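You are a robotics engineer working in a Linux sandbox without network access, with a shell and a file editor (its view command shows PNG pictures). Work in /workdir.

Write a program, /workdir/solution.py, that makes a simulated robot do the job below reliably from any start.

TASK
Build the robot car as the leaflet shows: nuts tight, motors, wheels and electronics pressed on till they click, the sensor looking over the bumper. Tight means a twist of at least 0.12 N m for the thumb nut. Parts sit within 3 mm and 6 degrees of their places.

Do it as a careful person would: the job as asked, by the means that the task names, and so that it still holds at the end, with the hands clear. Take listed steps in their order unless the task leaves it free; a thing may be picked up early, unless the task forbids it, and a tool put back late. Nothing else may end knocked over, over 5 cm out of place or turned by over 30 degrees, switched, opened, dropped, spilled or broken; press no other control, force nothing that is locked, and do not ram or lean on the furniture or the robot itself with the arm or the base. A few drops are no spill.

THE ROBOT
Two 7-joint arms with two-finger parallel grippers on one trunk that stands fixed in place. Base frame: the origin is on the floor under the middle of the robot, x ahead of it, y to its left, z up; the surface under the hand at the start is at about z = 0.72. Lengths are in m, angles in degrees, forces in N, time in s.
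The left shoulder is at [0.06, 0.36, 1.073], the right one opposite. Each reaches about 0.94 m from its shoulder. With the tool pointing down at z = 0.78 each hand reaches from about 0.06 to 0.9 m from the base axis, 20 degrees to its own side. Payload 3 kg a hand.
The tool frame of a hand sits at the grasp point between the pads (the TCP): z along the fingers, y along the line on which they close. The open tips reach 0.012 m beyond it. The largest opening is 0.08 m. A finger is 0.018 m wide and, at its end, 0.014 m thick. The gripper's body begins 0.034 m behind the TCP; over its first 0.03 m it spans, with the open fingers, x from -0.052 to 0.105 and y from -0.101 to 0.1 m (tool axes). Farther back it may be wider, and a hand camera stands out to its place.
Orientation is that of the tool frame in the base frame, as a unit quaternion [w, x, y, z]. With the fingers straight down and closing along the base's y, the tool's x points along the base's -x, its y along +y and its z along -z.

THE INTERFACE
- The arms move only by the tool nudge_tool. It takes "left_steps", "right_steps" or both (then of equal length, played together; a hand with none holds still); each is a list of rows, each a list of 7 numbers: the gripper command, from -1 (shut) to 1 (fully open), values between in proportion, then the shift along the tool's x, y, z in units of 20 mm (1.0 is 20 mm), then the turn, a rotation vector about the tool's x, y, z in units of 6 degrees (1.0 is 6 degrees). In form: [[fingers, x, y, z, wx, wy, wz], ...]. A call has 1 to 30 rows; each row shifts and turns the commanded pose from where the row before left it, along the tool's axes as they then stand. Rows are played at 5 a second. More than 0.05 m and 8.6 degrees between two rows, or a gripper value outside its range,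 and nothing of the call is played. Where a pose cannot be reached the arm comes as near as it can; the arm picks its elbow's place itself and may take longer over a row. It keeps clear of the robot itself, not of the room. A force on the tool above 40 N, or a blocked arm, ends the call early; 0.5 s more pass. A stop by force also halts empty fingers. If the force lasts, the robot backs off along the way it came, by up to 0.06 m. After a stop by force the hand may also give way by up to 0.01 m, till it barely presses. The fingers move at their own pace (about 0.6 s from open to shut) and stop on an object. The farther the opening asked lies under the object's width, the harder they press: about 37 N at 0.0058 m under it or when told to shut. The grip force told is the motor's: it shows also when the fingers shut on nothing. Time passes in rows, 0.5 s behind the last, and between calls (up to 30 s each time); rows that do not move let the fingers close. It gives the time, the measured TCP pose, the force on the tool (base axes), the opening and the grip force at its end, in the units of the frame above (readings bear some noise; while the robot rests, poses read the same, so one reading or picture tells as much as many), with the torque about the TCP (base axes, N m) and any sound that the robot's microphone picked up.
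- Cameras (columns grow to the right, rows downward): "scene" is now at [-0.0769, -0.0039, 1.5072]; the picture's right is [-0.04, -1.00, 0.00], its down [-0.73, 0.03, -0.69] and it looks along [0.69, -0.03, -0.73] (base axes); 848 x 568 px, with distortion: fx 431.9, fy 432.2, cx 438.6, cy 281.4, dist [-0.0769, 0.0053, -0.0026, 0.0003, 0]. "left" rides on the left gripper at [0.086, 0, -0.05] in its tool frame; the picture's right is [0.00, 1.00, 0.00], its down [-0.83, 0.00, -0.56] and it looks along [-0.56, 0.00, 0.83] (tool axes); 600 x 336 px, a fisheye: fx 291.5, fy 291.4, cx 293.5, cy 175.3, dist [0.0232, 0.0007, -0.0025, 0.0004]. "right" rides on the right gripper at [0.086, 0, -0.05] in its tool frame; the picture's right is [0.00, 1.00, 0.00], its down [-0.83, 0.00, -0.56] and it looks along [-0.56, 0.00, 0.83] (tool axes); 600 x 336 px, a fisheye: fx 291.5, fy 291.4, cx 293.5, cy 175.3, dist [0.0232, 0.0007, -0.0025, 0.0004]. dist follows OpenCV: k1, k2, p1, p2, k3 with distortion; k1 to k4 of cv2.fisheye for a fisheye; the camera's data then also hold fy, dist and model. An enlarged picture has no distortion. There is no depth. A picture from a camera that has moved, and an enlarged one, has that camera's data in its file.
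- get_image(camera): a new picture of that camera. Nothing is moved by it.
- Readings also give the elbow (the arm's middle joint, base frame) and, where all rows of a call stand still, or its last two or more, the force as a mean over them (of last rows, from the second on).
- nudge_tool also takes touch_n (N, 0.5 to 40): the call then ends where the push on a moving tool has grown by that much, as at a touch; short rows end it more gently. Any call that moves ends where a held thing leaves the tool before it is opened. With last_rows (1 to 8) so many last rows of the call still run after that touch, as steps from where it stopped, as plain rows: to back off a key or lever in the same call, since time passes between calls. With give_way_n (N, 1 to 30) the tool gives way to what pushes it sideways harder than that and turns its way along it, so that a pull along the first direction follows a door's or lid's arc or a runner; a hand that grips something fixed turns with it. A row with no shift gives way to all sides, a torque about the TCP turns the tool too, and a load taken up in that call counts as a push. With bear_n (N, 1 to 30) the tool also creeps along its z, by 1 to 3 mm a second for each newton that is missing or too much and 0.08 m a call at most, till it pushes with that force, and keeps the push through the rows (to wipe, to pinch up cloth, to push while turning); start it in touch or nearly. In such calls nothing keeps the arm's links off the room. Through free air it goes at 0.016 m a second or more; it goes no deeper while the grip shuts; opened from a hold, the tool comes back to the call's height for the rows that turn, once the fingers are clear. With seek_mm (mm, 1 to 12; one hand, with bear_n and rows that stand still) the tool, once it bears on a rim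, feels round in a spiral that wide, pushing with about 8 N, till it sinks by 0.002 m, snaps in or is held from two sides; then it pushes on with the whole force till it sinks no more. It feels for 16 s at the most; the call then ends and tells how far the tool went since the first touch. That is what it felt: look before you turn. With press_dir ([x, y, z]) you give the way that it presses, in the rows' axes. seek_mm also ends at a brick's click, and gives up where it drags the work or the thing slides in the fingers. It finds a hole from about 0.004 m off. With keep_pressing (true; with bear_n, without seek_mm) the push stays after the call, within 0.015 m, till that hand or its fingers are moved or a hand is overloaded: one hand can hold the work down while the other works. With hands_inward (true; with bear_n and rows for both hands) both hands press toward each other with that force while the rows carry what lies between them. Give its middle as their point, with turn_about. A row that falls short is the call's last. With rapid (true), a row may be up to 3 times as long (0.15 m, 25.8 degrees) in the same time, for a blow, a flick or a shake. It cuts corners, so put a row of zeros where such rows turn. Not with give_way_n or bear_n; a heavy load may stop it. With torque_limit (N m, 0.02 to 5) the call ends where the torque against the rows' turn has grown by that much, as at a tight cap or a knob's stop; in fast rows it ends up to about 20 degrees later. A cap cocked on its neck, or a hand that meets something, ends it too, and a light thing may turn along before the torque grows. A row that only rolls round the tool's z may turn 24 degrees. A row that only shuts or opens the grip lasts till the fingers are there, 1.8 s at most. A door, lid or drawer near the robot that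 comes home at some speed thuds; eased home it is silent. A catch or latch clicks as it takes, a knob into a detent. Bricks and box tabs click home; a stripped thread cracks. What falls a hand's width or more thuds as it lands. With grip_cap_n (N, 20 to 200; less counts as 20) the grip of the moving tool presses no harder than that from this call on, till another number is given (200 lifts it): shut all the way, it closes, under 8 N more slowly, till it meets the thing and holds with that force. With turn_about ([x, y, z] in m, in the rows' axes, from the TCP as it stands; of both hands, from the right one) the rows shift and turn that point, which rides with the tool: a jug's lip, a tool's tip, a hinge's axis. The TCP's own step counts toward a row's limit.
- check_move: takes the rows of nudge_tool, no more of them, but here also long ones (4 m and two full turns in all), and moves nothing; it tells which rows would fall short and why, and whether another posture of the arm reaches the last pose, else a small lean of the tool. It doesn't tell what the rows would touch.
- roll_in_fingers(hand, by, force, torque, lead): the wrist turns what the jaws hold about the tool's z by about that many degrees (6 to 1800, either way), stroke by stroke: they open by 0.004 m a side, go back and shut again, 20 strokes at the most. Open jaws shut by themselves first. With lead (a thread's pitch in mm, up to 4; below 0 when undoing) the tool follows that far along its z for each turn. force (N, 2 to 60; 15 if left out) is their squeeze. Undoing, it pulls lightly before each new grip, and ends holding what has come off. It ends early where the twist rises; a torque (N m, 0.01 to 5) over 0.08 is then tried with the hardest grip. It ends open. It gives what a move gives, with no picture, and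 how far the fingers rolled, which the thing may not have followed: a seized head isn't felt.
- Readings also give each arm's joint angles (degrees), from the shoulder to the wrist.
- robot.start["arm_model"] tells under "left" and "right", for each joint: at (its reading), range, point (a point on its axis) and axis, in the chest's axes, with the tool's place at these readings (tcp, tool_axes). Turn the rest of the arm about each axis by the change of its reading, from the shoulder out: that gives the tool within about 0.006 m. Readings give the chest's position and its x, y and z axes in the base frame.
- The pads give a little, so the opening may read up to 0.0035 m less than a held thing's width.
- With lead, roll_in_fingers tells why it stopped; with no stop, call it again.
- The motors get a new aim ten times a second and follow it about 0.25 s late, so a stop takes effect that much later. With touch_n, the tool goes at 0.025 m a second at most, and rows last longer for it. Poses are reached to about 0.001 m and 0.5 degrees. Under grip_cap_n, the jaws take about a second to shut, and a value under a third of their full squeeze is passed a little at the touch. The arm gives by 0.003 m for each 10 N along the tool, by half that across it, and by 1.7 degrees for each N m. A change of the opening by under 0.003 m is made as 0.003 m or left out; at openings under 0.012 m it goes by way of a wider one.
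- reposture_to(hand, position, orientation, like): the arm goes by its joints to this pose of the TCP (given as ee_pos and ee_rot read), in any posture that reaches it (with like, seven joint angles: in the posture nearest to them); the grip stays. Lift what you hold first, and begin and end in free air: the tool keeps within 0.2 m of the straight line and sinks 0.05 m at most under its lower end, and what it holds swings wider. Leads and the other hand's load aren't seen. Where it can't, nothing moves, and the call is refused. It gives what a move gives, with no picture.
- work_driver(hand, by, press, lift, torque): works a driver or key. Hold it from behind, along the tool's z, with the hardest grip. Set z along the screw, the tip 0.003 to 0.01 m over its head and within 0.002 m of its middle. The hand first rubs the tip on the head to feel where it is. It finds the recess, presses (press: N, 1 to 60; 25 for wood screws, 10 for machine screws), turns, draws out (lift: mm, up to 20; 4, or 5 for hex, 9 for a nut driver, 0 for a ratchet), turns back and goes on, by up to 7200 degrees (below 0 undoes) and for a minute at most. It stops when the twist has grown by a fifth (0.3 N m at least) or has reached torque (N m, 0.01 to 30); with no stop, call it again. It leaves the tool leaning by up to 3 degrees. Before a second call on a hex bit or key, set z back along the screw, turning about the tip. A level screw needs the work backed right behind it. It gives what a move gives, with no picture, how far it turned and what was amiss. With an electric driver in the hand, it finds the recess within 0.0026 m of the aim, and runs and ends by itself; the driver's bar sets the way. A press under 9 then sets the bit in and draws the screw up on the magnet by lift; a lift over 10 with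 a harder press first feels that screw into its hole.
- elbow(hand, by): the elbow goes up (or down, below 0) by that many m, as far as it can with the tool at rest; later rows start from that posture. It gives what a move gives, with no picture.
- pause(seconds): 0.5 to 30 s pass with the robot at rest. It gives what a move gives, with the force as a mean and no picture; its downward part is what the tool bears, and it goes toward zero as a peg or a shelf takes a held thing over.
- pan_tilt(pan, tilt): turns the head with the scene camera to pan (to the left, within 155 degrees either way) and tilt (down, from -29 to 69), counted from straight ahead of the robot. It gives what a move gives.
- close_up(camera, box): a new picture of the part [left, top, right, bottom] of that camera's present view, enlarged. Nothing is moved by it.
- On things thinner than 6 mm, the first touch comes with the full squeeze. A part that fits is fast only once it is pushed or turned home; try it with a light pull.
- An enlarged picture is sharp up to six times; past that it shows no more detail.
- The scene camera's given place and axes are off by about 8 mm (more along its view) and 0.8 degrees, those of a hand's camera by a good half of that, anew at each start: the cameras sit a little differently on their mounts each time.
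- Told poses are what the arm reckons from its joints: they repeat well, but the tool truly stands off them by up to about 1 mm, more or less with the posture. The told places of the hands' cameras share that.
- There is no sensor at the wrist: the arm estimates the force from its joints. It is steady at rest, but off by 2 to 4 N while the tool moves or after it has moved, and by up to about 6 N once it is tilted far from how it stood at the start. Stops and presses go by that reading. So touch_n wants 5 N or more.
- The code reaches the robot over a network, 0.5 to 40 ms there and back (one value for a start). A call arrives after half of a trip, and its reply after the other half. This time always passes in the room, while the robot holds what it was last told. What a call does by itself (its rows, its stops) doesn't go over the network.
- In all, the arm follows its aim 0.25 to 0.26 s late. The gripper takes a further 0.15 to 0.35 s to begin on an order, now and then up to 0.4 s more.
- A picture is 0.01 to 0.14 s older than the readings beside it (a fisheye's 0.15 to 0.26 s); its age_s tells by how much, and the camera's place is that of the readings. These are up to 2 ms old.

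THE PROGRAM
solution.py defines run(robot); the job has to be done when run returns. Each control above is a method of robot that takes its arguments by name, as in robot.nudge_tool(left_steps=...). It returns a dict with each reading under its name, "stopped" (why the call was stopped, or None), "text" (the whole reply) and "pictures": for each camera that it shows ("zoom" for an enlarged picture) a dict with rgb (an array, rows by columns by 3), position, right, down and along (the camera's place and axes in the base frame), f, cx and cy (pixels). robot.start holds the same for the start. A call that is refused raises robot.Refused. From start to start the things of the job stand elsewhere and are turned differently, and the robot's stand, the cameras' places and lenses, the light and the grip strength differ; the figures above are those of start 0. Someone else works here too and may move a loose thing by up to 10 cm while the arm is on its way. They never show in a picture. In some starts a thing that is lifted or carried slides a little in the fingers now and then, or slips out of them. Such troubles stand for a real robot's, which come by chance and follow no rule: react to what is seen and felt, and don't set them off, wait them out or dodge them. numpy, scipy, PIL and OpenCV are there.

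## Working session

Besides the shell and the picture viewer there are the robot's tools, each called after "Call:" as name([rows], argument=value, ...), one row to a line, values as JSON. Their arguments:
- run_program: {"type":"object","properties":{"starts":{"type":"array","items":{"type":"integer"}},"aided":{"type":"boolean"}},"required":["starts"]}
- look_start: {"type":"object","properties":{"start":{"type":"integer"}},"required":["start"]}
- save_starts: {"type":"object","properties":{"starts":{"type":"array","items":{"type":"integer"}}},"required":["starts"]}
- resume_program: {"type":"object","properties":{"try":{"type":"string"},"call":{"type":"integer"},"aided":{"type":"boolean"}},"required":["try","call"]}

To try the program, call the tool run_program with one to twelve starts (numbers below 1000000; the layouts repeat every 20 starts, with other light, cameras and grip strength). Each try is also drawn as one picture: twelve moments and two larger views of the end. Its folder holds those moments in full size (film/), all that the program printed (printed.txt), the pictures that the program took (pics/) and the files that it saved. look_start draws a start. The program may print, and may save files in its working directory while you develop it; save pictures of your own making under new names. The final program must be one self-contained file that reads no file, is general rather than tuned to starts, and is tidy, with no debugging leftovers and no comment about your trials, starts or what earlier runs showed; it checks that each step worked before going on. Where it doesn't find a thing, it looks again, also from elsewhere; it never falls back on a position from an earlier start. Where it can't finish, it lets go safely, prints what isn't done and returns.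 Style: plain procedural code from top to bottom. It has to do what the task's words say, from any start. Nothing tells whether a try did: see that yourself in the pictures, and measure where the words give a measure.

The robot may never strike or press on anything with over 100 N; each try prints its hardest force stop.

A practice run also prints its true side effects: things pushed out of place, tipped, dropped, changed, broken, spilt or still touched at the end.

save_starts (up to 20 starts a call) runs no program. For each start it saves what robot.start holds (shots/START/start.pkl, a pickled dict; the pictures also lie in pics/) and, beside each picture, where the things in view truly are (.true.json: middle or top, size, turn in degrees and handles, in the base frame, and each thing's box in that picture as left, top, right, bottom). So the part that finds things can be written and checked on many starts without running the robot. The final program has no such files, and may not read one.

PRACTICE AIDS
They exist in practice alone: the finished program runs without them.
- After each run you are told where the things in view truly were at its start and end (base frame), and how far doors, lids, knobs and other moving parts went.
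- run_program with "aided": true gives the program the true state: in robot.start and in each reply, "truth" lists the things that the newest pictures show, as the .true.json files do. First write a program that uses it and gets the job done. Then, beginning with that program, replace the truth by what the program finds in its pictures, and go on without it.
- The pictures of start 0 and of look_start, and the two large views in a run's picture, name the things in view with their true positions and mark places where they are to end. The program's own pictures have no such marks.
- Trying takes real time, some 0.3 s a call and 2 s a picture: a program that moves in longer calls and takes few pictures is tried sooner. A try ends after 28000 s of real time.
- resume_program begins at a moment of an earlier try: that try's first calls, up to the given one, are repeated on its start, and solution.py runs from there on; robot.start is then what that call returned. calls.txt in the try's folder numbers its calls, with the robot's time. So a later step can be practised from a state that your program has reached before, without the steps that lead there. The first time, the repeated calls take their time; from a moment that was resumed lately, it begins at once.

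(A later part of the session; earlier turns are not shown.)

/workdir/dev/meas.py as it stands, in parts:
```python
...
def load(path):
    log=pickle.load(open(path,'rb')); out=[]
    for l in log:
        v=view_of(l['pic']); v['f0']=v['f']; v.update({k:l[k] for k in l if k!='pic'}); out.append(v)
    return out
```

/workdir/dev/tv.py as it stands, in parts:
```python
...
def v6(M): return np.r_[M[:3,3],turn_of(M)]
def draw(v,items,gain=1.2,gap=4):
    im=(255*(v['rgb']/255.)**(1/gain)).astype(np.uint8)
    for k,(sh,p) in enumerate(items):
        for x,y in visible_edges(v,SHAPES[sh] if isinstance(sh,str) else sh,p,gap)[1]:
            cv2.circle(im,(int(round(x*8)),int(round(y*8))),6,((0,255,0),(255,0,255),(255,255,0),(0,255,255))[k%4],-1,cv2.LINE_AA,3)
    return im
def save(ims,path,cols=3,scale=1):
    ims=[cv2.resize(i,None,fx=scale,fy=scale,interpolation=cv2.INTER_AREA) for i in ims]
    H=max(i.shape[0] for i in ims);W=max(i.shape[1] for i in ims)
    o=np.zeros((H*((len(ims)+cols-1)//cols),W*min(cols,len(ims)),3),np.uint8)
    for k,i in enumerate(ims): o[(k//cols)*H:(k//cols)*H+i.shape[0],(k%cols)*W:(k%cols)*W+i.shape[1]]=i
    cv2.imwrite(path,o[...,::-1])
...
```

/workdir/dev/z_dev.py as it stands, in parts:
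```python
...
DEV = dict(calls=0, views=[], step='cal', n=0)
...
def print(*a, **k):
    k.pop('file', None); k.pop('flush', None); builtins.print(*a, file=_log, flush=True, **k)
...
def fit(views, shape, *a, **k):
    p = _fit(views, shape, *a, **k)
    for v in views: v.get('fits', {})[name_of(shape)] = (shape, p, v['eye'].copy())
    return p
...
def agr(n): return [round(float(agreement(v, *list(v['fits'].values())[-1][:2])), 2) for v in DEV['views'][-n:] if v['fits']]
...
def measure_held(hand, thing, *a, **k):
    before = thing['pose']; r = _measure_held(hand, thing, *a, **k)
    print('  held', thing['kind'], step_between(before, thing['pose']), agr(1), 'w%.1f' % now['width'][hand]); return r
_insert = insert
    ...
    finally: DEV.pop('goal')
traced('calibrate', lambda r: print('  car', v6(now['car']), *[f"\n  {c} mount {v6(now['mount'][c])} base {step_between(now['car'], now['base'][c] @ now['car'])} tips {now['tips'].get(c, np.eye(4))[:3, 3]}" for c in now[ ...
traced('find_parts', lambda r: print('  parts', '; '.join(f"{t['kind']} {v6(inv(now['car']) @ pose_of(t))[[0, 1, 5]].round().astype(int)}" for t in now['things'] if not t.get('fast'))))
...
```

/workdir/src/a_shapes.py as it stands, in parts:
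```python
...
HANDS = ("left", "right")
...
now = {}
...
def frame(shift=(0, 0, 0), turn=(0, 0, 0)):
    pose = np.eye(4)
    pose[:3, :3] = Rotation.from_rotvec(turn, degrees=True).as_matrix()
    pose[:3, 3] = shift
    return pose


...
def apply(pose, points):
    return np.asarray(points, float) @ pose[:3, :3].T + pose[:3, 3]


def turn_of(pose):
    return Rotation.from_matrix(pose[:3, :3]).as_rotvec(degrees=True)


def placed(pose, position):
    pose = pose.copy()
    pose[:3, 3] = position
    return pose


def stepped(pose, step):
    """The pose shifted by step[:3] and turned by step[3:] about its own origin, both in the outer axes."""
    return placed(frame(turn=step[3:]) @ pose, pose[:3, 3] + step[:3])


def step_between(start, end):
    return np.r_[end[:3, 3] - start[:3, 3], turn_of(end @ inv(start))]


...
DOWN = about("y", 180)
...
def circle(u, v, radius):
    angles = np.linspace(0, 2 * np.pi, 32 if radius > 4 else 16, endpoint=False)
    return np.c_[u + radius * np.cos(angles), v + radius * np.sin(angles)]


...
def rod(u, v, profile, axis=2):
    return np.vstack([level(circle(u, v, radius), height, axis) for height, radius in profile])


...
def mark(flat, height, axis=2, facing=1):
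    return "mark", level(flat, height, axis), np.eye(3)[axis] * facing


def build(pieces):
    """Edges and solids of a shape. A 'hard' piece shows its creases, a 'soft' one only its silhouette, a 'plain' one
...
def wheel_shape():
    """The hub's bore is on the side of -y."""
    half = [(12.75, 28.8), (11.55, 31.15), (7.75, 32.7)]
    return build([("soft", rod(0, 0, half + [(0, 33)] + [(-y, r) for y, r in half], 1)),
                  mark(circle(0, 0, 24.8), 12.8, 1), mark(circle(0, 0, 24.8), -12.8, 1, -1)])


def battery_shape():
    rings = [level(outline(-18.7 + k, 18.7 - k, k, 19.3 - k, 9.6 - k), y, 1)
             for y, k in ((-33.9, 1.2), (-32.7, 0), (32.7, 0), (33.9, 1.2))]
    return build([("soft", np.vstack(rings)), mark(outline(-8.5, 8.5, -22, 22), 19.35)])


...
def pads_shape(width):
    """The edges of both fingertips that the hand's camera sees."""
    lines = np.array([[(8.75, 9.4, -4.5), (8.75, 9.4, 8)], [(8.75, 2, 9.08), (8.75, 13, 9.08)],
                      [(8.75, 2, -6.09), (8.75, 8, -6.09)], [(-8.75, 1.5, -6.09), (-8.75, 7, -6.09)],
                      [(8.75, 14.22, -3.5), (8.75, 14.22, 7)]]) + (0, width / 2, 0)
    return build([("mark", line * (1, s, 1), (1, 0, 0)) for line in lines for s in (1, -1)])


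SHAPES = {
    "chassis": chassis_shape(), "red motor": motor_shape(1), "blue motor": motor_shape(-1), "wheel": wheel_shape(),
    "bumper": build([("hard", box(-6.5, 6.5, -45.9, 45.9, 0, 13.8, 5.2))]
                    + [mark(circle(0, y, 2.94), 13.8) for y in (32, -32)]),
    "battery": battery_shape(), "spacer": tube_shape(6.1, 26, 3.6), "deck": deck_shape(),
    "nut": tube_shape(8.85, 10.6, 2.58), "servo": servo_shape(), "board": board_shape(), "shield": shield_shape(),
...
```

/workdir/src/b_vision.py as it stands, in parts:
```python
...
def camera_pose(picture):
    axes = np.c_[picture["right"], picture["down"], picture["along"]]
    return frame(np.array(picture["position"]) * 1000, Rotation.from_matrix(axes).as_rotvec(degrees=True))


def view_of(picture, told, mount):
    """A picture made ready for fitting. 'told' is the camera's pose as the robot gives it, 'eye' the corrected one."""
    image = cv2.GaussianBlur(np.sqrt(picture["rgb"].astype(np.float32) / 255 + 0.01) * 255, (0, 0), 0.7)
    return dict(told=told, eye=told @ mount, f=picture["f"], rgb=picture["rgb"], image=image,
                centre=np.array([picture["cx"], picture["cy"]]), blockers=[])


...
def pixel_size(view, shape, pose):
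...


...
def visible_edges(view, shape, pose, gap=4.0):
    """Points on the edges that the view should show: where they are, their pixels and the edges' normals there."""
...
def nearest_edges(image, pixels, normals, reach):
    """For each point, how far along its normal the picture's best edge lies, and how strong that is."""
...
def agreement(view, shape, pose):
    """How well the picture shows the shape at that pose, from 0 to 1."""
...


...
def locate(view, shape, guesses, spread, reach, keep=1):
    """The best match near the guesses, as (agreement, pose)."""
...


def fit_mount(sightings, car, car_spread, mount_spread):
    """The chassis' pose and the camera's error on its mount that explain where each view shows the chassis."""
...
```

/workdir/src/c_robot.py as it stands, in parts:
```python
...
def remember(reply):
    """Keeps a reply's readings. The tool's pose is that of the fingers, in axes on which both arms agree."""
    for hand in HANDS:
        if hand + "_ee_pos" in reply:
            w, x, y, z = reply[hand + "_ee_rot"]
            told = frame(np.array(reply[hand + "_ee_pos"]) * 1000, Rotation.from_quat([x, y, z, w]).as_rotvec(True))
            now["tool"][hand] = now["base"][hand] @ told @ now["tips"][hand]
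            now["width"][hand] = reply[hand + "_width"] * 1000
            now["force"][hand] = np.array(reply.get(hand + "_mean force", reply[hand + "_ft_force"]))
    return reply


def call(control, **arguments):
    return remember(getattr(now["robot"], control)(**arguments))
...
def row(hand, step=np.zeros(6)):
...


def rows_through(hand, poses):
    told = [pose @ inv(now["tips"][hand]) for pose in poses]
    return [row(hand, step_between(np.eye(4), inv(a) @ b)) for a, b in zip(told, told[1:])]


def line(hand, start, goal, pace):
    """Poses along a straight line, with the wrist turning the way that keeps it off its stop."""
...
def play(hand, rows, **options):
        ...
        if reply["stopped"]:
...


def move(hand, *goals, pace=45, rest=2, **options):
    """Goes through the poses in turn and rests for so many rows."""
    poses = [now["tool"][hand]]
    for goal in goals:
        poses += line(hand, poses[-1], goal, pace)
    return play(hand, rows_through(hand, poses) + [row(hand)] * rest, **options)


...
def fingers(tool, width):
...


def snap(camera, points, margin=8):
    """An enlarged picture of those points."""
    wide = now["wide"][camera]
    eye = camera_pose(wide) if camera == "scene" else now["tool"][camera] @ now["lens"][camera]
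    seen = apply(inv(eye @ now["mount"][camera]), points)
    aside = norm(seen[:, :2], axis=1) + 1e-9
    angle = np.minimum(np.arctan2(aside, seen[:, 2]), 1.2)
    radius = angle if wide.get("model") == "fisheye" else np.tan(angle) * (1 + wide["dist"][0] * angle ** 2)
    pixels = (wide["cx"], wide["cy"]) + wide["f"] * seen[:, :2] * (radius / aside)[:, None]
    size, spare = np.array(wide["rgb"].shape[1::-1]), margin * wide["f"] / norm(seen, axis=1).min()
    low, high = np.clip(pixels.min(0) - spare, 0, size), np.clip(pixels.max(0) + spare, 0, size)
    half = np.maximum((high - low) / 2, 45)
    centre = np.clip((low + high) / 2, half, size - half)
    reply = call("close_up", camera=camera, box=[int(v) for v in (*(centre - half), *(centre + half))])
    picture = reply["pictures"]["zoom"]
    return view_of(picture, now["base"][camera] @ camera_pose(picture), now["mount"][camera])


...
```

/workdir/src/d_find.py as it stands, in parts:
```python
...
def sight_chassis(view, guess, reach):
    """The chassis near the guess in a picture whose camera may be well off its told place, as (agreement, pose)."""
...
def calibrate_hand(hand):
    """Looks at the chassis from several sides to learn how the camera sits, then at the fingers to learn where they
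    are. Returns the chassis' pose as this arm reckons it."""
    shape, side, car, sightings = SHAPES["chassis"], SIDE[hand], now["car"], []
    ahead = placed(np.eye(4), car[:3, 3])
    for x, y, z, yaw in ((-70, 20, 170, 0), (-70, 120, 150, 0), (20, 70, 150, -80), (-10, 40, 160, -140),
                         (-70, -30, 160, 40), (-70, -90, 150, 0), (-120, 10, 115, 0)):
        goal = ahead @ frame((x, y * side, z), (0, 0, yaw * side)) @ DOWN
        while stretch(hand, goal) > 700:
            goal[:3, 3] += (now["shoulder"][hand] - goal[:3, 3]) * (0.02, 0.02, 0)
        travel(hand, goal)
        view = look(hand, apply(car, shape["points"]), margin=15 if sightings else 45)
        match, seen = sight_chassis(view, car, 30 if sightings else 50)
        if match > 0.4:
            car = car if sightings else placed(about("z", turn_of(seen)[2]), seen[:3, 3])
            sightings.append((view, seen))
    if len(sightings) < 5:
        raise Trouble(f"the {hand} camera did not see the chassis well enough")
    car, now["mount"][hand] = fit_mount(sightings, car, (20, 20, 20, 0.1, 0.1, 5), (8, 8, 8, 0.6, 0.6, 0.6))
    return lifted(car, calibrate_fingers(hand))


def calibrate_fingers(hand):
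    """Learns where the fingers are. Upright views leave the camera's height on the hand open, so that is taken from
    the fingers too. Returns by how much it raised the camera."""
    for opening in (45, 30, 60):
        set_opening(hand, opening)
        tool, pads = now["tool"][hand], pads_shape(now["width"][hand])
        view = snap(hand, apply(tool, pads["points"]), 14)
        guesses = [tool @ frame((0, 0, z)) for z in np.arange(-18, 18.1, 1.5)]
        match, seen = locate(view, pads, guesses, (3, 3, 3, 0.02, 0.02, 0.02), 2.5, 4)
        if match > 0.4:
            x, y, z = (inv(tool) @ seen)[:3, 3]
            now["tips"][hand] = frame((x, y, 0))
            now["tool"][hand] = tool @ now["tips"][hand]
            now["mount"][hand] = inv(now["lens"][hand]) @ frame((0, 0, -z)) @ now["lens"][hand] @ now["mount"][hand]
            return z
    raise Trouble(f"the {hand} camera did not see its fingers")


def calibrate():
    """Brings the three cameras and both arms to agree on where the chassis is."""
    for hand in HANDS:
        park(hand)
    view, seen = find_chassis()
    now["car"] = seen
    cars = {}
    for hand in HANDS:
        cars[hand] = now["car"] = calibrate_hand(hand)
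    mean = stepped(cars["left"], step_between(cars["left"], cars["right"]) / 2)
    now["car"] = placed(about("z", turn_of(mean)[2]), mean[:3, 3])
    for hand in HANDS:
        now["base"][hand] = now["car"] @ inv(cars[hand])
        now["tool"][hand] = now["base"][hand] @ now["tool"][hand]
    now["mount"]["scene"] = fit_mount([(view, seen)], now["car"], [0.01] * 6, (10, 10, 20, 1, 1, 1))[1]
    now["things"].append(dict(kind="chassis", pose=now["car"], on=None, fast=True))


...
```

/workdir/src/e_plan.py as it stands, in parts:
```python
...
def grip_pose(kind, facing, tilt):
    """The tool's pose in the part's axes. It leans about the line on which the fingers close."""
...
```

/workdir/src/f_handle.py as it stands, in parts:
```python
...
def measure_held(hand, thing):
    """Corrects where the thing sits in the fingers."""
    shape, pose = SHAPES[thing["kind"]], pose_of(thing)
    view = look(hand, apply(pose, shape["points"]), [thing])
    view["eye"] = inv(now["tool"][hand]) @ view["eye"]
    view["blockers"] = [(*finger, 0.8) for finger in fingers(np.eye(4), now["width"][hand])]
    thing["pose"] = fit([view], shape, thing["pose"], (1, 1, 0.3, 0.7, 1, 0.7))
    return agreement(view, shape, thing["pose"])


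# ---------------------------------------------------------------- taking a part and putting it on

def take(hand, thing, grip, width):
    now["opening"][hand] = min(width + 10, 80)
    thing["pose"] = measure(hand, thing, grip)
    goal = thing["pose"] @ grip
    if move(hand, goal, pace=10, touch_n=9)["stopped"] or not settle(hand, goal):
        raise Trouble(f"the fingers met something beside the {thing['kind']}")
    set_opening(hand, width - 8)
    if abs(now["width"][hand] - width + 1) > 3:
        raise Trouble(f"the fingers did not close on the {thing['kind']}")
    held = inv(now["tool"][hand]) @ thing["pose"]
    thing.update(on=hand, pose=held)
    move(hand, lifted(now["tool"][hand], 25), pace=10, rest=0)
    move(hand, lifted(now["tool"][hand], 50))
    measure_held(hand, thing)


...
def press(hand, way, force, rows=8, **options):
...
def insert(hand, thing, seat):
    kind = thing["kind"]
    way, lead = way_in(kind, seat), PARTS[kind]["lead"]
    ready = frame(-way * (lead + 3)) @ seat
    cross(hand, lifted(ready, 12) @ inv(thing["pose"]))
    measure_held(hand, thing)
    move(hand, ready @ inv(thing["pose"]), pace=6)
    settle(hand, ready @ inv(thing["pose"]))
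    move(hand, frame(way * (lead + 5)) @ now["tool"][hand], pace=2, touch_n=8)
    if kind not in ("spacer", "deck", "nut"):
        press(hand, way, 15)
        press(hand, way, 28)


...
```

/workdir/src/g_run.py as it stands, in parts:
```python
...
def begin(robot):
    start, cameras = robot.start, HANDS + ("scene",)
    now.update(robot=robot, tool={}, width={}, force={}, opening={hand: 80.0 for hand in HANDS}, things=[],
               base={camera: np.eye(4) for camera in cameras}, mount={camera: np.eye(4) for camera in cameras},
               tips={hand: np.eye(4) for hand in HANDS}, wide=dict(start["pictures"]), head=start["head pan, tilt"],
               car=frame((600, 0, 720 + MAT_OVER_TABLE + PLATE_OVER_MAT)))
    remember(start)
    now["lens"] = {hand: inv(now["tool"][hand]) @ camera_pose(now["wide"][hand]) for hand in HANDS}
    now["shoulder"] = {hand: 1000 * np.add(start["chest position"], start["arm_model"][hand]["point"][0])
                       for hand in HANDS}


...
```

View /tmp/a.png

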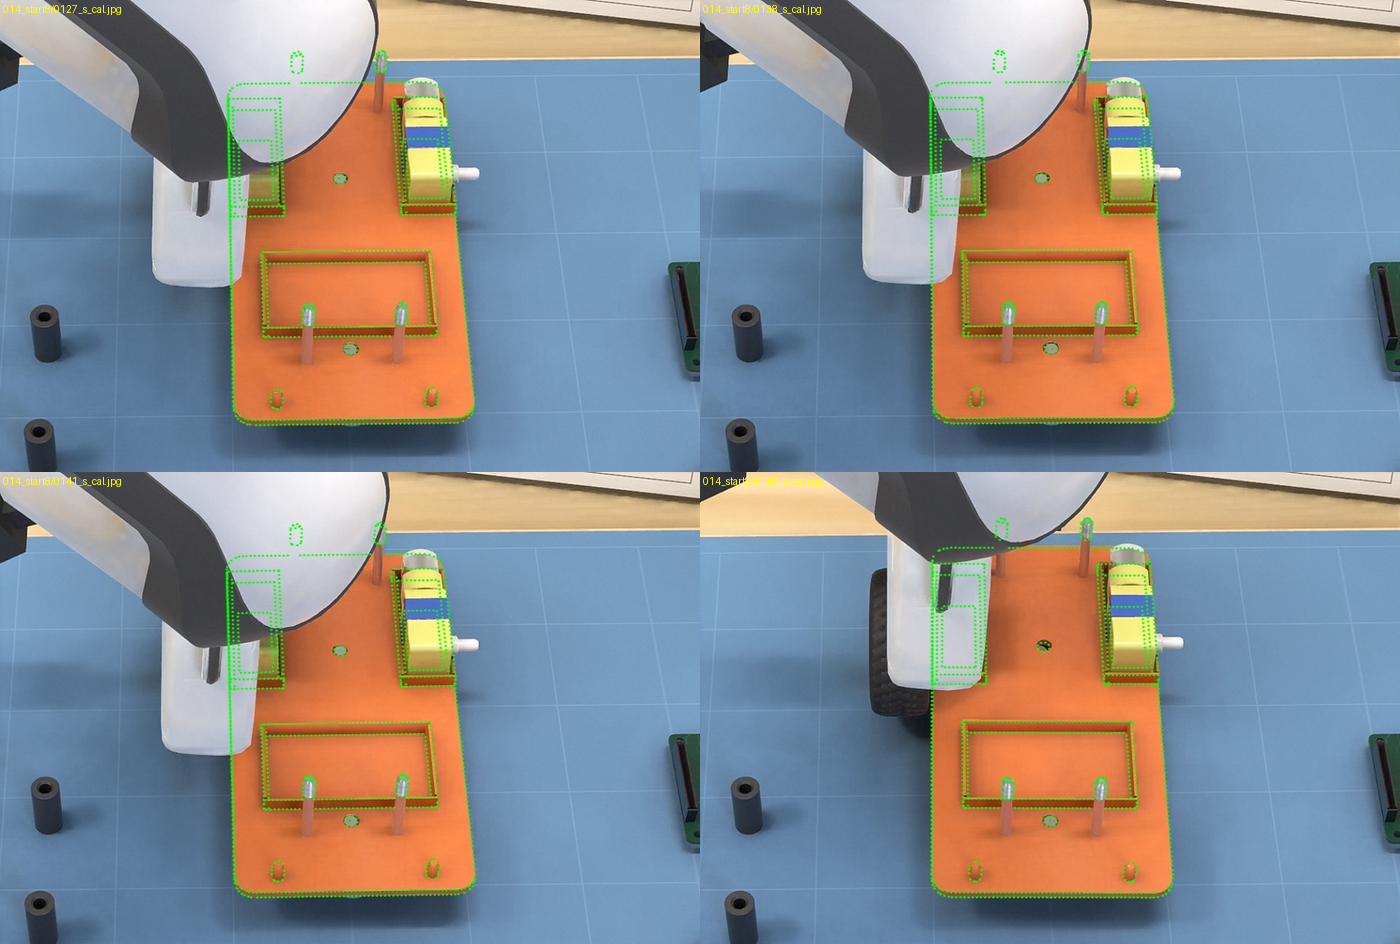

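```bash
cd /workdir; cat >> dev/tv.py <<'E'
def load_views(pattern):
    out=[]
    for f in sorted(glob.glob(pattern)):
        for l in pickle.load(open(f,'rb')):
            v=view_of(dict(rgb=l['rgb'],f=l['f'],cx=l['centre'][0],cy=l['centre'][1]),l['told'],np.eye(4))
            v.update(eye=l['eye'],tag=l['tag'],tool=l['tool'],width=l['width'],fits=l['fits'],camera=l['camera'],file=f,blockers=[(SHAPES[k],p,g) for k,p,g in l['blockers']]); out.append(v)
    return out
def tune(make,params,groups,spread=(3,3,3,2,2,2),steps=(.4,.2,.1)):
    """groups: list of [views,pose]; coordinate descent on edge residuals"""
    def cost(p):
        sh=make(**p); c=0
        for g in groups:
            pose=fit(g[0],sh,g[1],spread,.6,g[1])
            for v in g[0]:
                _,px,n=visible_edges(v,sh,pose); ps=pixel_size(v,sh,pose); o,s=nearest_edges(v['image'],px,n,max(1/ps,2))
                c-=np.mean(s/(s+8)*np.exp(-.5*(o*ps/.25)**2))
        return c/sum(len(g[0]) for g in groups)
    best=cost(params); print(round(best,3))
    for st in steps:
        for k in params:
            for d in (st,-st):
                while True:
                    q=dict(params,**{k:params[k]+d}); c=cost(q)
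                    if c>=best-1e-4: break
                    best,params=c,q
        for g in groups: g[1]=fit(g[0],make(**params),g[1],spread,1,g[1])
        print(round(best,3),{k:round(x,2) for k,x in params.items()},flush=True)
    return params
E
cat > /tmp/t10.py <<'E'
exec(open('/workdir/dev/tv.py').read())
V={v['tag'][:4]:v for v in load_views('runs/013_start8/ov/views_[23]*.pkl')}
def make(w=12.75,r0=28.8,y1=11.55,r1=31.15,y2=7.75,r2=32.7,r3=33,ro=25,ri=22.5,yr=12.8):
    half=[(w,r0),(y1,r1),(y2,r2)]
    return build([("soft", rod(0, 0, half + [(0, r3)] + [(-y, r) for y, r in half], 1))]+[mark(circle(0,0,r),s*max(yr,w+.05),1,s) for r in (ro,ri) for s in (1,-1)])
G=[[[V[a] for a in g],V[g[-1]]['fits']['wheel']] for g in (('0113','0115'),('0141','0143'),('0132','0134'),('0121',),('0152',))]
p=dict(w=12.75,r0=28.8,y1=11.55,r1=31.15,y2=7.75,r2=32.7,r3=33,ro=25,ri=22.5)
for g in G: g[1]=fit(g[0],make(**p),g[1],(3,3,3,2,2,2),2); print(v6(g[1]))
p=tune(make,p,G)
for g in G: print(v6(g[1]))
save([draw(g[0][-1],[(make(**p),g[1])],1.6) for g in G[::2]]+[draw(G[3][0][0],[(make(**p),G[3][1])],1.6)],'/tmp/a.png',2)
E
python /tmp/t10.py
```

```text
[611.54 207.75 773.88   0.34   0.23   0.13]
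[ 612.12 -327.    773.09    0.63   -0.32 -179.84]
[561.37   0.24 783.5    0.59  -0.05  -2.49]
[  0.64   1.36   3.92 126.72 124.34   3.43]
[  1.3   -0.68   4.61 124.56 126.83   3.6 ]
-0.501
-0.54 {'w': 12.35, 'r0': 29.6, 'y1': 11.55, 'r1': 30.75, 'y2': 7.75, 'r2': 32.7, 'r3': 33, 'ro': 24.6, 'ri': 22.9}
-0.554 {'w': 12.15, 'r0': 29.6, 'y1': 11.75, 'r1': 30.75, 'y2': 7.75, 'r2': 32.5, 'r3': 33.2, 'ro': 24.8, 'ri': 22.9}
-0.556 {'w': 12.25, 'r0': 29.7, 'y1': 11.75, 'r1': 30.75, 'y2': 7.75, 'r2': 32.6, 'r3': 33.1, 'ro': 24.8, 'ri': 22.9}
[611.57 207.83 774.16   0.28  -0.24   0.07]
[ 612.15 -327.16  773.33    2.71   -0.65 -179.78]
[561.42   0.47 783.81   0.72   0.42  -2.5 ]
[  0.54   1.43   3.81 126.24 125.57   4.62]
[  1.18  -0.78   4.5  125.4  127.75   5.57]
```

View /tmp/a.png

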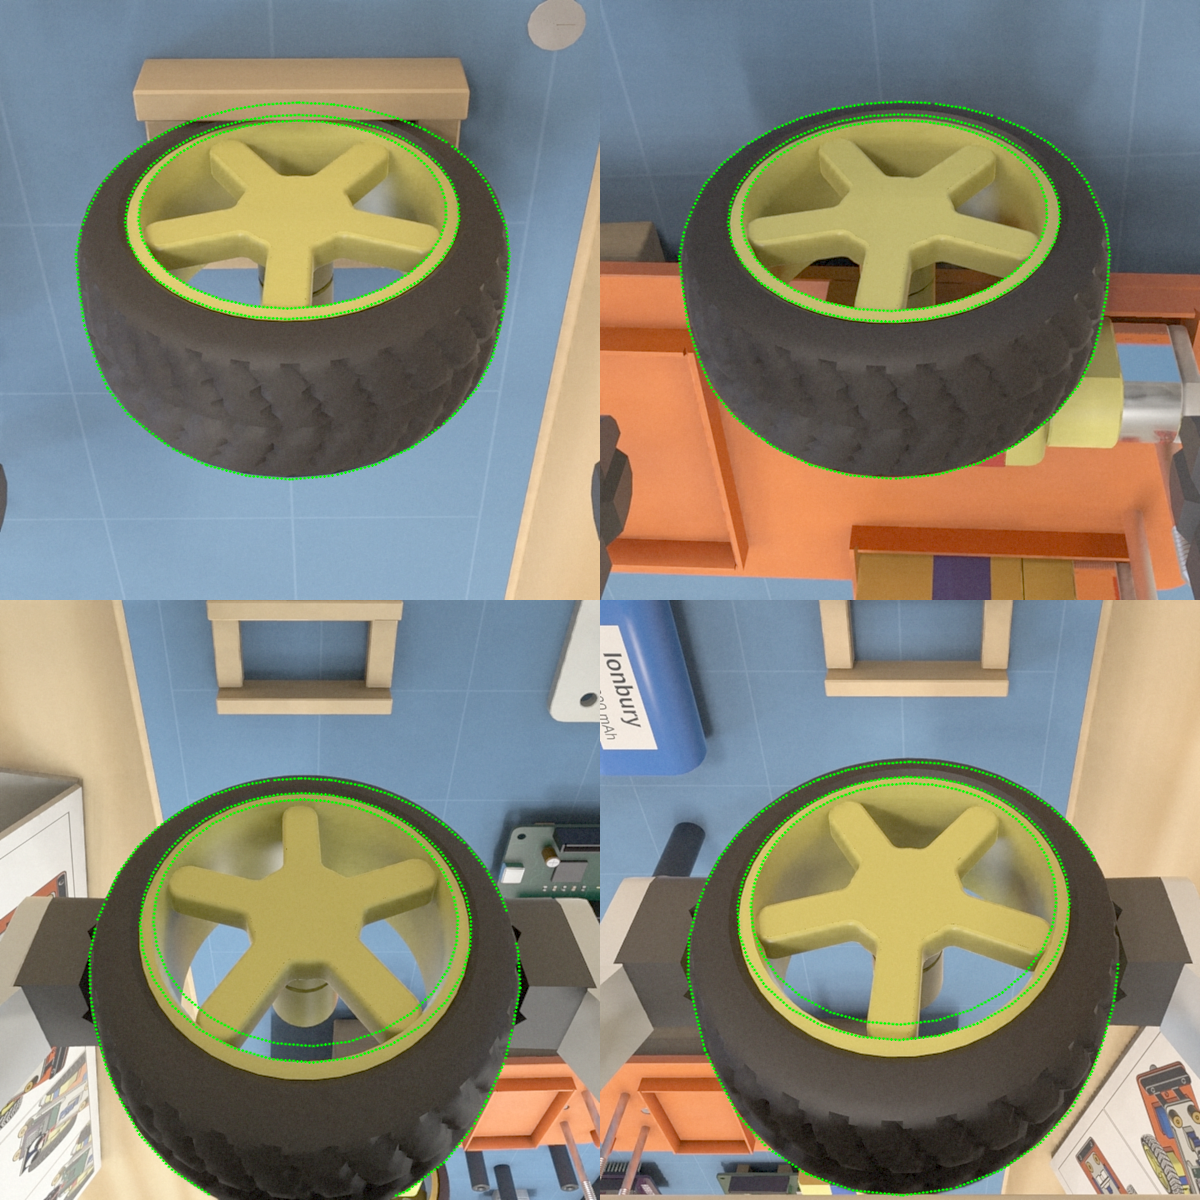

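```bash
cd /workdir; cat > /tmp/t10.py <<'E'
exec(open('/workdir/dev/tv.py').read())
V={v['tag'][:4]:v for v in load_views('runs/013_start8/ov/views_[123]*.pkl')}
def make(w=12.75,r0=28.8,y1=11.55,r1=31.15,y2=7.75,r2=32.7,r3=33,ro=25,ri=22.5,yr=12.8):
    half=[(w,r0),(y1,r1),(y2,r2)]
    return build([("soft", rod(0, 0, half + [(0, r3)] + [(-y, r) for y, r in half], 1))]+[mark(circle(0,0,r),s*max(yr,w+.05),1,s) for r in (ro,ri) for s in (1,-1)])
G=[[[V[a] for a in g],V[g[-1]]['fits']['wheel']] for g in (('0113','0115'),('0141','0143'),('0132','0134'),('0121',),('0152',))]
p={'w': 12.25, 'r0': 29.7, 'y1': 11.75, 'r1': 30.75, 'y2': 7.75, 'r2': 32.6, 'r3': 33.1, 'ro': 24.8, 'ri': 22.9}
nom=inv(grip_pose('wheel',-90,0)); sh=make(**p)
for g in G[3:]:
    R=[]
    for a in (-6,-3,0,3):
      for dx in (-1.5,0,1.5):
        q=fit(g[0],sh,stepped(nom,(dx,0,0,0,a,0)),(2,2,2,1,3,1),2); R.append((agreement(g[0][0],sh,q),q))
    R.sort(key=lambda r:-r[0]); print([(round(float(m),2),step_between(nom,q)) for m,q in R[::5]]); g[1]=R[0][1]
p=tune(make,p,G,steps=(.2,.1))
for g in G[3:]: print(step_between(nom,g[1]))
for k in ('0093','0095','0121','0123','0152','0154'):
    v=dict(V[k],blockers=[]); P=pads_shape(v['width']); q=fit([v],P,np.eye(4),(2,2,2,.02,.02,.02)); print(k,v6(q)[:3],agreement(v,P,q))
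save([draw(g[0][-1],[(make(**p),g[1])],1.6) for g in G[3:]],'/tmp/a.png',2)
E
python /tmp/t10.py
```

```text
[(0.69, array([-0.08,  1.41, -1.05, -0.18,  0.68,  0.14])), (0.48, array([ 0.35,  0.94, -0.49, -0.04, -2.09, -1.02])), (0.34, array([ 1.57,  0.75, -0.32,  0.02, -5.85, -1.4 ]))]
[(0.68, array([ 0.7 , -0.78, -0.58,  0.03,  0.7 , -0.04])), (0.67, array([ 0.67, -0.78, -0.57,  0.06,  0.7 , -0.05])), (0.47, array([ 2.4 , -0.57, -0.63,  0.12, -5.64,  0.83]))]
-0.61
-0.61 {'w': 12.25, 'r0': 29.7, 'y1': 11.75, 'r1': 30.75, 'y2': 7.95, 'r2': 32.6, 'r3': 33.1, 'ro': 24.8, 'ri': 22.9}
-0.612 {'w': 12.25, 'r0': 29.7, 'y1': 11.75, 'r1': 30.75, 'y2': 7.95, 'r2': 32.6, 'r3': 33.2, 'ro': 24.8, 'ri': 22.9}
[-0.13  1.41 -0.99 -1.14  0.77  0.14]
[ 0.6  -0.76 -0.51  0.07  0.78 -0.09]
0093 [ 0.13 -0.83 -0.15] 0.7347168
0095 [-0.1  -0.56  0.24] 0.6470633
0121 [-0.71  1.4   0.21] 0.51938355
0123 [-0.62  1.39  0.13] 0.61722887
0152 [-0.26 -0.72 -0.03] 0.5816008
0154 [ 0.1  -0.67 -0.1 ] 0.5779444
```

View /tmp/a.png

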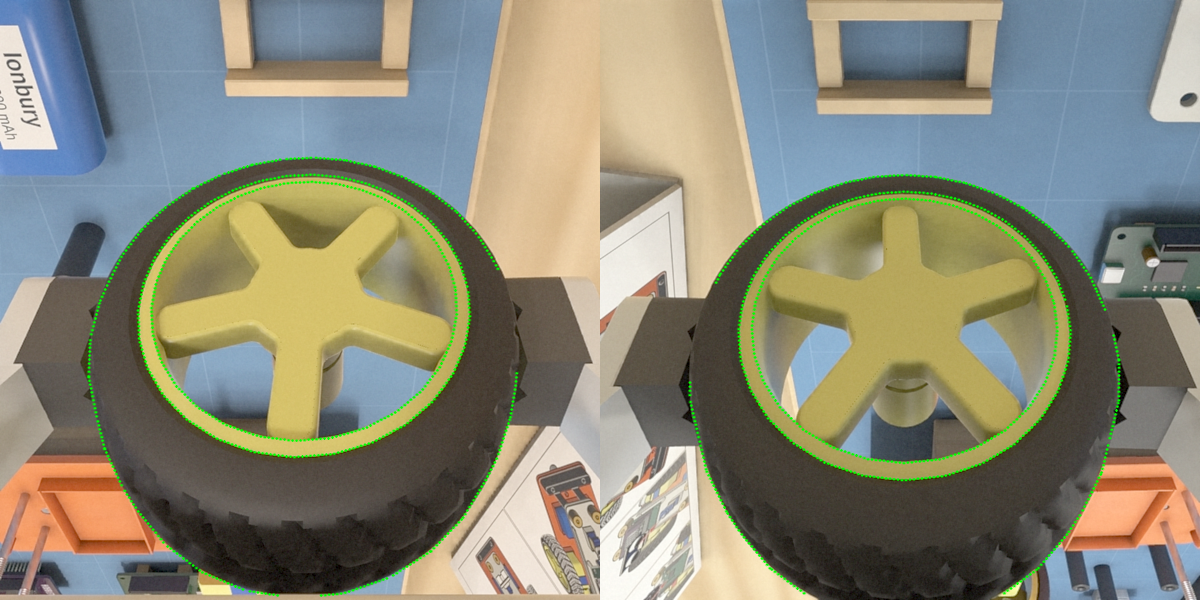

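```bash
cd /workdir; cat > /tmp/t11.py <<'E'
exec(open('/workdir/dev/tv.py').read())
S=pickle.load(open('runs/011_start8/state_0.pkl','rb'))['now']
for v in load_views('runs/011_start8/ov/views_cal*.pkl')+load_views('runs/013_start8/ov/views_[2]*.pkl'):
    if v['camera']=='left':
        cal=int(v['tag'][:4])<40
        T=v['tool'] if cal else v['tool']@inv(S['tips']['left'])
        print(v['tag'],v6(inv(T)@v['told']),'yaw %.0f'%turn_of(T@DOWN)[2])
E
python /tmp/t11.py
```

```text
0006_l [ 85.7   -0.93 -50.7  -26.74 -26.82  87.15] yaw 0
0008_l [ 86.    -0.89 -50.7  -26.84 -26.77  87.13] yaw -0
0010_l [ 85.29   0.23 -50.64 -26.83 -26.77  87.11] yaw -80
0012_l [ 86.07   0.63 -50.59 -26.84 -26.78  87.06] yaw -140
0014_l [ 86.5   -0.96 -50.64 -26.91 -26.8   87.06] yaw 40
0016_l [ 85.81  -0.86 -50.62 -26.82 -26.92  87.11] yaw 0
0018_l [ 85.8   -1.06 -50.87 -26.79 -26.78  87.12] yaw 0
0020_l [ 85.9   -1.15 -50.87 -26.78 -26.77  87.12] yaw 0
0109_l [ 85.39   0.34 -50.72 -26.85 -26.87  87.17] yaw -90
0111_l [ 85.4    0.29 -50.75 -26.75 -26.8   87.11] yaw -90
0113_l [ 85.23   0.45 -50.62 -26.84 -26.79  87.21] yaw -89
0115_l [ 85.33   0.32 -50.82 -26.85 -26.75  87.11] yaw -90
0121_l [ 85.33   0.47 -50.62 -26.75 -26.9   87.14] yaw -90
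0123_l [ 85.34   0.27 -50.77 -26.79 -26.77  87.13] yaw -91
0132_l [ 85.54   0.44 -50.86 -26.73 -26.86  87.18] yaw -90
0134_l [ 85.18   0.31 -50.96 -26.74 -26.72  87.09] yaw -93
```

```bash
cd /workdir; cat > /tmp/t8.py <<'E'
exec(open('/workdir/dev/tv.py').read())
for f in sorted(glob.glob('runs/009_*/log.pkl'))[int(sys.argv[1])::2]:
    D=pickle.load(open(f,'rb')); C=D['C']
    for h in HANDS:
        s=f[5:16]+h[0]
        for mode in (0,1):
            sg=[]
            def V(l,mount=np.eye(4)):
                told=placed(l['told'],apply(l['tool'],(86,0,-50))) if mode else l['told']
                return view_of(dict(rgb=l['rgb'],f=l['f'],cx=l['centre'][0],cy=l['centre'][1]),told,mount)
            for l in D['log']:
                if l['hand']==h and l['name'] in (0,1,2,3,5,6,7,8,9):
                    v=V(l)
                    if 'p' not in l: l['p']=inv(v['eye'])@sight_chassis(v,C,30)[1]
                    sg.append((v,v['eye']@l['p']))
            car,mount=fit_mount(sg,C,(20,20,20,.1,.1,5),(8,8,8,.6,.6,.6))
            res=np.array([step_between(car,fit([dict(v,eye=v['told']@mount)],SHAPES['chassis'],car,(5,5,.01,.01,.01,2),1))[:2] for v,p in sg])
            for l in [l for l in D['log'] if l['hand']==h and l['name']=='fingers'][:1]:
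                v=V(l,mount); tool=l['tool']
                m,seen=locate(v,pads_shape(l['width']),[tool@frame((0,0,z)) for z in np.arange(-18,18.1,1.5)],(3,3,3,.02,.02,.02),2.5,4)
                d=(inv(tool)@seen)[:3,3]; s+=f' | rms {res.std():.2f} tips {d[:2]} car {car[:3,3]-C[:3,3]+(0,0,d[2])}'
        print(s)
E
python /tmp/t8.py 0 > /tmp/o0 & python /tmp/t8.py 1; wait; cat /tmp/o0
```

```text
009_start39l | rms 0.09 tips [0.33 0.78] car [-0.33  0.31  0.61] | rms 0.09 tips [0.32 0.78] car [-0.33  0.31  0.61]
009_start39r | rms 0.13 tips [-0.42 -0.35] car [-0.18 -0.34  0.04] | rms 0.13 tips [-0.42 -0.35] car [-0.18 -0.34  0.04]
009_start46l | rms 0.08 tips [-1.09 -0.17] car [ 0.34 -0.37  0.62] | rms 0.08 tips [-1.09 -0.17] car [ 0.34 -0.37  0.62]
009_start46r | rms 0.13 tips [0.31 0.73] car [-1.2   0.12 -0.62] | rms 0.13 tips [0.31 0.73] car [-1.2   0.12 -0.62]
009_start57l | rms 0.08 tips [0.89 0.96] car [-0.74  0.71  0.87] | rms 0.08 tips [0.89 0.96] car [-0.74  0.71  0.87]
009_start57r | rms 0.07 tips [-0.28 -0.84] car [ 0.44 -0.01  0.4 ] | rms 0.07 tips [-0.28 -0.84] car [ 0.44 -0.01  0.4 ]
009_start22l | rms 0.16 tips [ 0.71 -0.3 ] car [-1.11 -0.57  1.17] | rms 0.16 tips [ 0.71 -0.3 ] car [-1.11 -0.57  1.17]
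009_start22r | rms 0.08 tips [-0.77 -0.08] car [0.61 0.24 0.7 ] | rms 0.08 tips [-0.77 -0.08] car [0.61 0.24 0.7 ]
009_start44l | rms 0.10 tips [-1.59  0.77] car [1.85 1.03 0.9 ] | rms 0.10 tips [-1.59  0.77] car [1.85 1.03 0.9 ]
009_start44r | rms 0.09 tips [0.72 0.56] car [-0.78  0.33 -0.2 ] | rms 0.09 tips [0.72 0.56] car [-0.78  0.33 -0.2 ]
009_start48l | rms 0.09 tips [-0.98 -0.49] car [ 1.14 -0.11  0.27] | rms 0.09 tips [-0.98 -0.49] car [ 1.14 -0.11  0.27]
009_start48r | rms 0.09 tips [-0.21  0.74] car [0.09 0.91 0.29] | rms 0.09 tips [-0.21  0.74] car [0.09 0.91 0.29]
```

```bash
cd /workdir; cat > /tmp/t8.py <<'E'
exec(open('/workdir/dev/tv.py').read())
VV=load_views('runs/011_start8/ov/views_cal*.pkl'); C=frame((531,-60,768))
for h in HANDS:
    L=[v for v in VV if v['camera']==h]; s=h
    for mode in (0,1):
        def V(l,mount=np.eye(4)):
            told=placed(l['told'],apply(l['tool'],(86,0,-50))) if mode else l['told']
            return dict(l,told=told,eye=told@mount)
        sg=[(V(l),V(l)['eye']@inv(l['eye'])@l['fits']['chassis']) for l in L[:7]]
        car,mount=fit_mount(sg,C,(20,20,20,.1,.1,5),(8,8,8,.6,.6,.6))
        res=np.array([step_between(car,fit([dict(v,eye=v['told']@mount)],SHAPES['chassis'],car,(5,5,.01,.01,.01,2),1))[:2] for v,p in sg])
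        l=L[7]; v=V(l,mount); tool=l['tool']
        m,seen=locate(v,pads_shape(l['width']),[tool@frame((0,0,z)) for z in np.arange(-18,18.1,1.5)],(3,3,3,.02,.02,.02),2.5,4)
        d=(inv(tool)@seen)[:3,3]; s+=f' | rms {res.std():.2f} tips {d[:2]} car {car[:3,3]-C[:3,3]+(0,0,d[2])}'
    print(s)
E
python /tmp/t8.py
```

```text
left | rms 0.06 tips [-0.44 -0.97] car [ 0.52 -0.33  0.15] | rms 0.08 tips [ 0.16 -0.06] car [0.1  0.47 0.39]
right | rms 0.15 tips [-0.45  0.34] car [0.15 0.72 0.46] | rms 0.19 tips [-0.13  0.06] car [-0.08  0.38  0.48]
```

```bash
cd /workdir; python - <<'E'
p='/workdir/src/c_robot.py'; s=open(p).read()
s=s.replace('''    """Keeps a reply's readings. The tool's pose is that of the fingers, in axes on which both arms agree."""
''','''    """Keeps a reply's readings."""
''')
s=s.replace('''            told = frame(np.array(reply[hand + "_ee_pos"]) * 1000, Rotation.from_quat([x, y, z, w]).as_rotvec(True))
            now["tool"][hand] = now["base"][hand] @ told @ now["tips"][hand]
''','''            turn = Rotation.from_quat([x, y, z, w]).as_rotvec(degrees=True)
            now["tool"][hand] = frame(np.array(reply[hand + "_ee_pos"]) * 1000, turn)
''')
s=s.replace('''    return reply


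def call(''','''    now["heard"] += str(reply.get("heard", ""))
    return reply


def call(''')
s=s.replace('''def rows_through(hand, poses):
    told = [pose @ inv(now["tips"][hand]) for pose in poses]
    return [row(hand, step_between(np.eye(4), inv(a) @ b)) for a, b in zip(told, told[1:])]


''','')
s=s.replace('''    return play(hand, rows_through(hand, poses) + [row(hand)] * rest, **options)''','''    rows = [row(hand, step_between(np.eye(4), inv(a) @ b)) for a, b in zip(poses, poses[1:])]
    return play(hand, rows + [row(hand)] * rest, **options)''')
s=s.replace('''    return view_of(picture, now["base"][camera] @ camera_pose(picture), now["mount"][camera])''','''    return view_of(picture, placed(camera_pose(picture), eye[:3, 3]), now["mount"][camera])''')
open(p,'w').write(s)

p='/workdir/src/d_find.py'; s=open(p).read()
s=s.replace('''    """Learns where the fingers are. Upright views leave the camera's height on the hand open, so that is taken from
    the fingers too. Returns by how much it raised the camera."""''','''    """Upright views leave the camera's height on the hand open, so that is taken from a picture of the fingers.
    Returns by how much it raised the camera."""''')
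s=s.replace('''            x, y, z = (inv(tool) @ seen)[:3, 3]
            now["tips"][hand] = frame((x, y, 0))
            now["tool"][hand] = tool @ now["tips"][hand]
''','''            z = (inv(tool) @ seen)[2, 3]
''').replace('(3, 3, 3, 0.02, 0.02, 0.02), 2.5, 4)','(0.3, 1, 3, 0.02, 0.02, 0.02), 2.5, 4)')
s=s.replace('''    for hand in HANDS:
        now["base"][hand] = now["car"] @ inv(cars[hand])
        now["tool"][hand] = now["base"][hand] @ now["tool"][hand]
''','')
s=s.replace('''to learn how the camera sits, then at the fingers to learn where they
    are. Returns the chassis' pose as this arm reckons it."""''','''to learn how the camera sits. Returns the chassis' pose."""''')
open(p,'w').write(s)

p='/workdir/src/g_run.py'; s=open(p).read()
s=s.replace('''               base={camera: np.eye(4) for camera in cameras}, mount={camera: np.eye(4) for camera in cameras},
               tips={hand: np.eye(4) for hand in HANDS}, wide=dict(start["pictures"]), head=start["head pan, tilt"],
''','''               mount={camera: np.eye(4) for camera in cameras}, wide=dict(start["pictures"]), heard="",
               head=start["head pan, tilt"],
''')
open(p,'w').write(s)

p='/workdir/src/a_shapes.py'; s=open(p).read()
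i=s.index('    half = [(12.75'); j=s.index('def battery_shape')
s=s[:i]+'''    half = [(12.25, 29.7), (11.75, 30.75), (7.95, 32.6)]
    return build([("soft", rod(0, 0, half + [(0, 33.1)] + [(-y, r) for y, r in half], 1))]
                 + [mark(circle(0, 0, radius), 12.8 * s, 1, s) for radius in (24.8, 22.9) for s in (1, -1)])


'''+s[j:]
open(p,'w').write(s)

p='/workdir/src/f_handle.py'; s=open(p).read()
i=s.index('    thing["pose"] = fit([view], shape, thing["pose"], (1, 1'); j=s.index('# ---------------------------------------------------------------- taking')
s=s[:i]+'''    held = fit([view], shape, thing["pose"], (0.5, 0.5, 0.3, 0.5, 1, 0.5), 1.5)
    guesses = [stepped(thing["pose"], (0, 0, z, 0, lean, 0)) for z in range(-3, 10, 2) for lean in range(-12, 13, 3)]
    match, slid = locate(view, shape, guesses, (2, 0.5, 2, 0.5, 3, 0.5), 6, 4)
    thing["pose"] = slid if match > agreement(view, shape, held) + 0.06 else held
    DEV['slid'] = step_between(held, slid), match
    return agreement(view, shape, thing["pose"])


'''+s[j:]
s=s.replace('''    held = inv(now["tool"][hand]) @ thing["pose"]
    thing.update(on=hand, pose=held)
''','''    off = step_between(inv(grip), inv(now["tool"][hand]) @ thing["pose"])
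    thing.update(on=hand, pose=stepped(inv(grip), off * (1, 0, 1, 0, 1, 0)))
''')
s=s.replace('''        press(hand, way, 15)
        press(hand, way, 28)
''','''        now["heard"] = ""
        for force in (12, 17, 22, 27, 32):
            press(hand, way, force)
            if now["heard"]:
                break
    press(hand, way, 5)
''')
open(p,'w').write(s)
p='/workdir/dev/z_dev.py'; s=open(p).read()
s=s.replace(""" base {step_between(now['car'], now['base'][c] @ now['car'])} tips {now['tips'].get(c, np.eye(4))[:3, 3]}""","")
s=s.replace("""'w%.1f' % now['width'][hand]); return r""","""'w%.1f' % now['width'][hand], 'loose', DEV['slid'][0][[0, 2, 4]], '%.2f' % DEV['slid'][1]); return r""")
s=s.replace("""print('  held', thing['kind'], step_between(before, thing['pose']), agr(1),""","""DEV['views'][-1]['fits'][thing['kind']] = (SHAPES[thing['kind']], thing['pose'], None); print('  held', thing['kind'], step_between(before, thing['pose']), agr(1),""")
open(p,'w').write(s)
E
dev/mk.sh 'LAST=11; LEAFLET_FOOT=185'
```

```text
(no output)
```

Call:
run_program(starts=[8])

```text
start 8: the program ran to its end; ended at 308 s after 175 calls; force stops 0; side effects: rv chassis is still touched; rv bumper is still touched; picture: runs/015_start8/film.png
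truly, at the start (base frame, m): battery pack middle [0.522, 0.195, 0.749], turned -90.0 degrees; bumper bar middle [0.377, 0.165, 0.747], turned -90.0 degrees; upper deck middle [0.445, -0.328, 0.749], turned -90.0 degrees; deck spacer middle [0.522, 0.115, 0.753], turned -90.0 degrees; deck spacer middle [0.492, 0.07, 0.753], turned -90.0 degrees; deck spacer middle [0.462, 0.115, 0.753], turned -90.0 degrees; deck spacer middle [0.432, 0.07, 0.753], turned -90.0 degrees; red banded motor middle [0.612, 0.125, 0.751], turned -90.0 degrees; car wheel middle [0.611, 0.208, 0.773], turned -180.0 degrees; blue banded motor middle [0.612, -0.245, 0.751], turned -90.0 degrees; car wheel middle [0.611, -0.328, 0.773], turned 0.0 degrees; thumb nut middle [0.385, 0.018, 0.745], turned -90.0 degrees; thumb nut middle [0.385, -0.034, 0.745], turned -90.0 degrees; thumb nut middle [0.385, -0.086, 0.745], turned -90.0 degrees; thumb nut middle [0.385, -0.138, 0.745], turned -90.0 degrees; control board middle [0.502, -0.23, 0.752], turned -90.0 degrees
truly, at the end (base frame, m): battery pack middle [0.522, 0.195, 0.749], turned -90.0 degrees; bumper bar middle [0.443, -0.061, 0.772], turned -89.0 degrees; upper deck middle [0.445, -0.328, 0.749], turned -90.0 degrees; deck spacer middle [0.522, 0.115, 0.753], turned -90.0 degrees; deck spacer middle [0.492, 0.07, 0.753], turned -90.0 degrees; deck spacer middle [0.462, 0.115, 0.753], turned -90.0 degrees; deck spacer middle [0.432, 0.07, 0.753], turned -90.0 degrees; red banded motor middle [0.575, -0.021, 0.795], turned -89.0 degrees; car wheel middle [0.555, 0.005, 0.792], turned -180.0 degrees; blue banded motor middle [0.576, -0.097, 0.795], turned -89.0 degrees; car wheel middle [0.557, -0.124, 0.792], turned 0.0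 degrees; thumb nut middle [0.385, 0.018, 0.745], turned -90.0 degrees; thumb nut middle [0.385, -0.034, 0.745], turned -90.0 degrees; thumb nut middle [0.385, -0.086, 0.745], turned -90.0 degrees; thumb nut middle [0.385, -0.138, 0.745], turned -90.0 degrees; control board middle [0.502, -0.23, 0.752], turned -90.0 degrees
EXCEPTION at step 4
```

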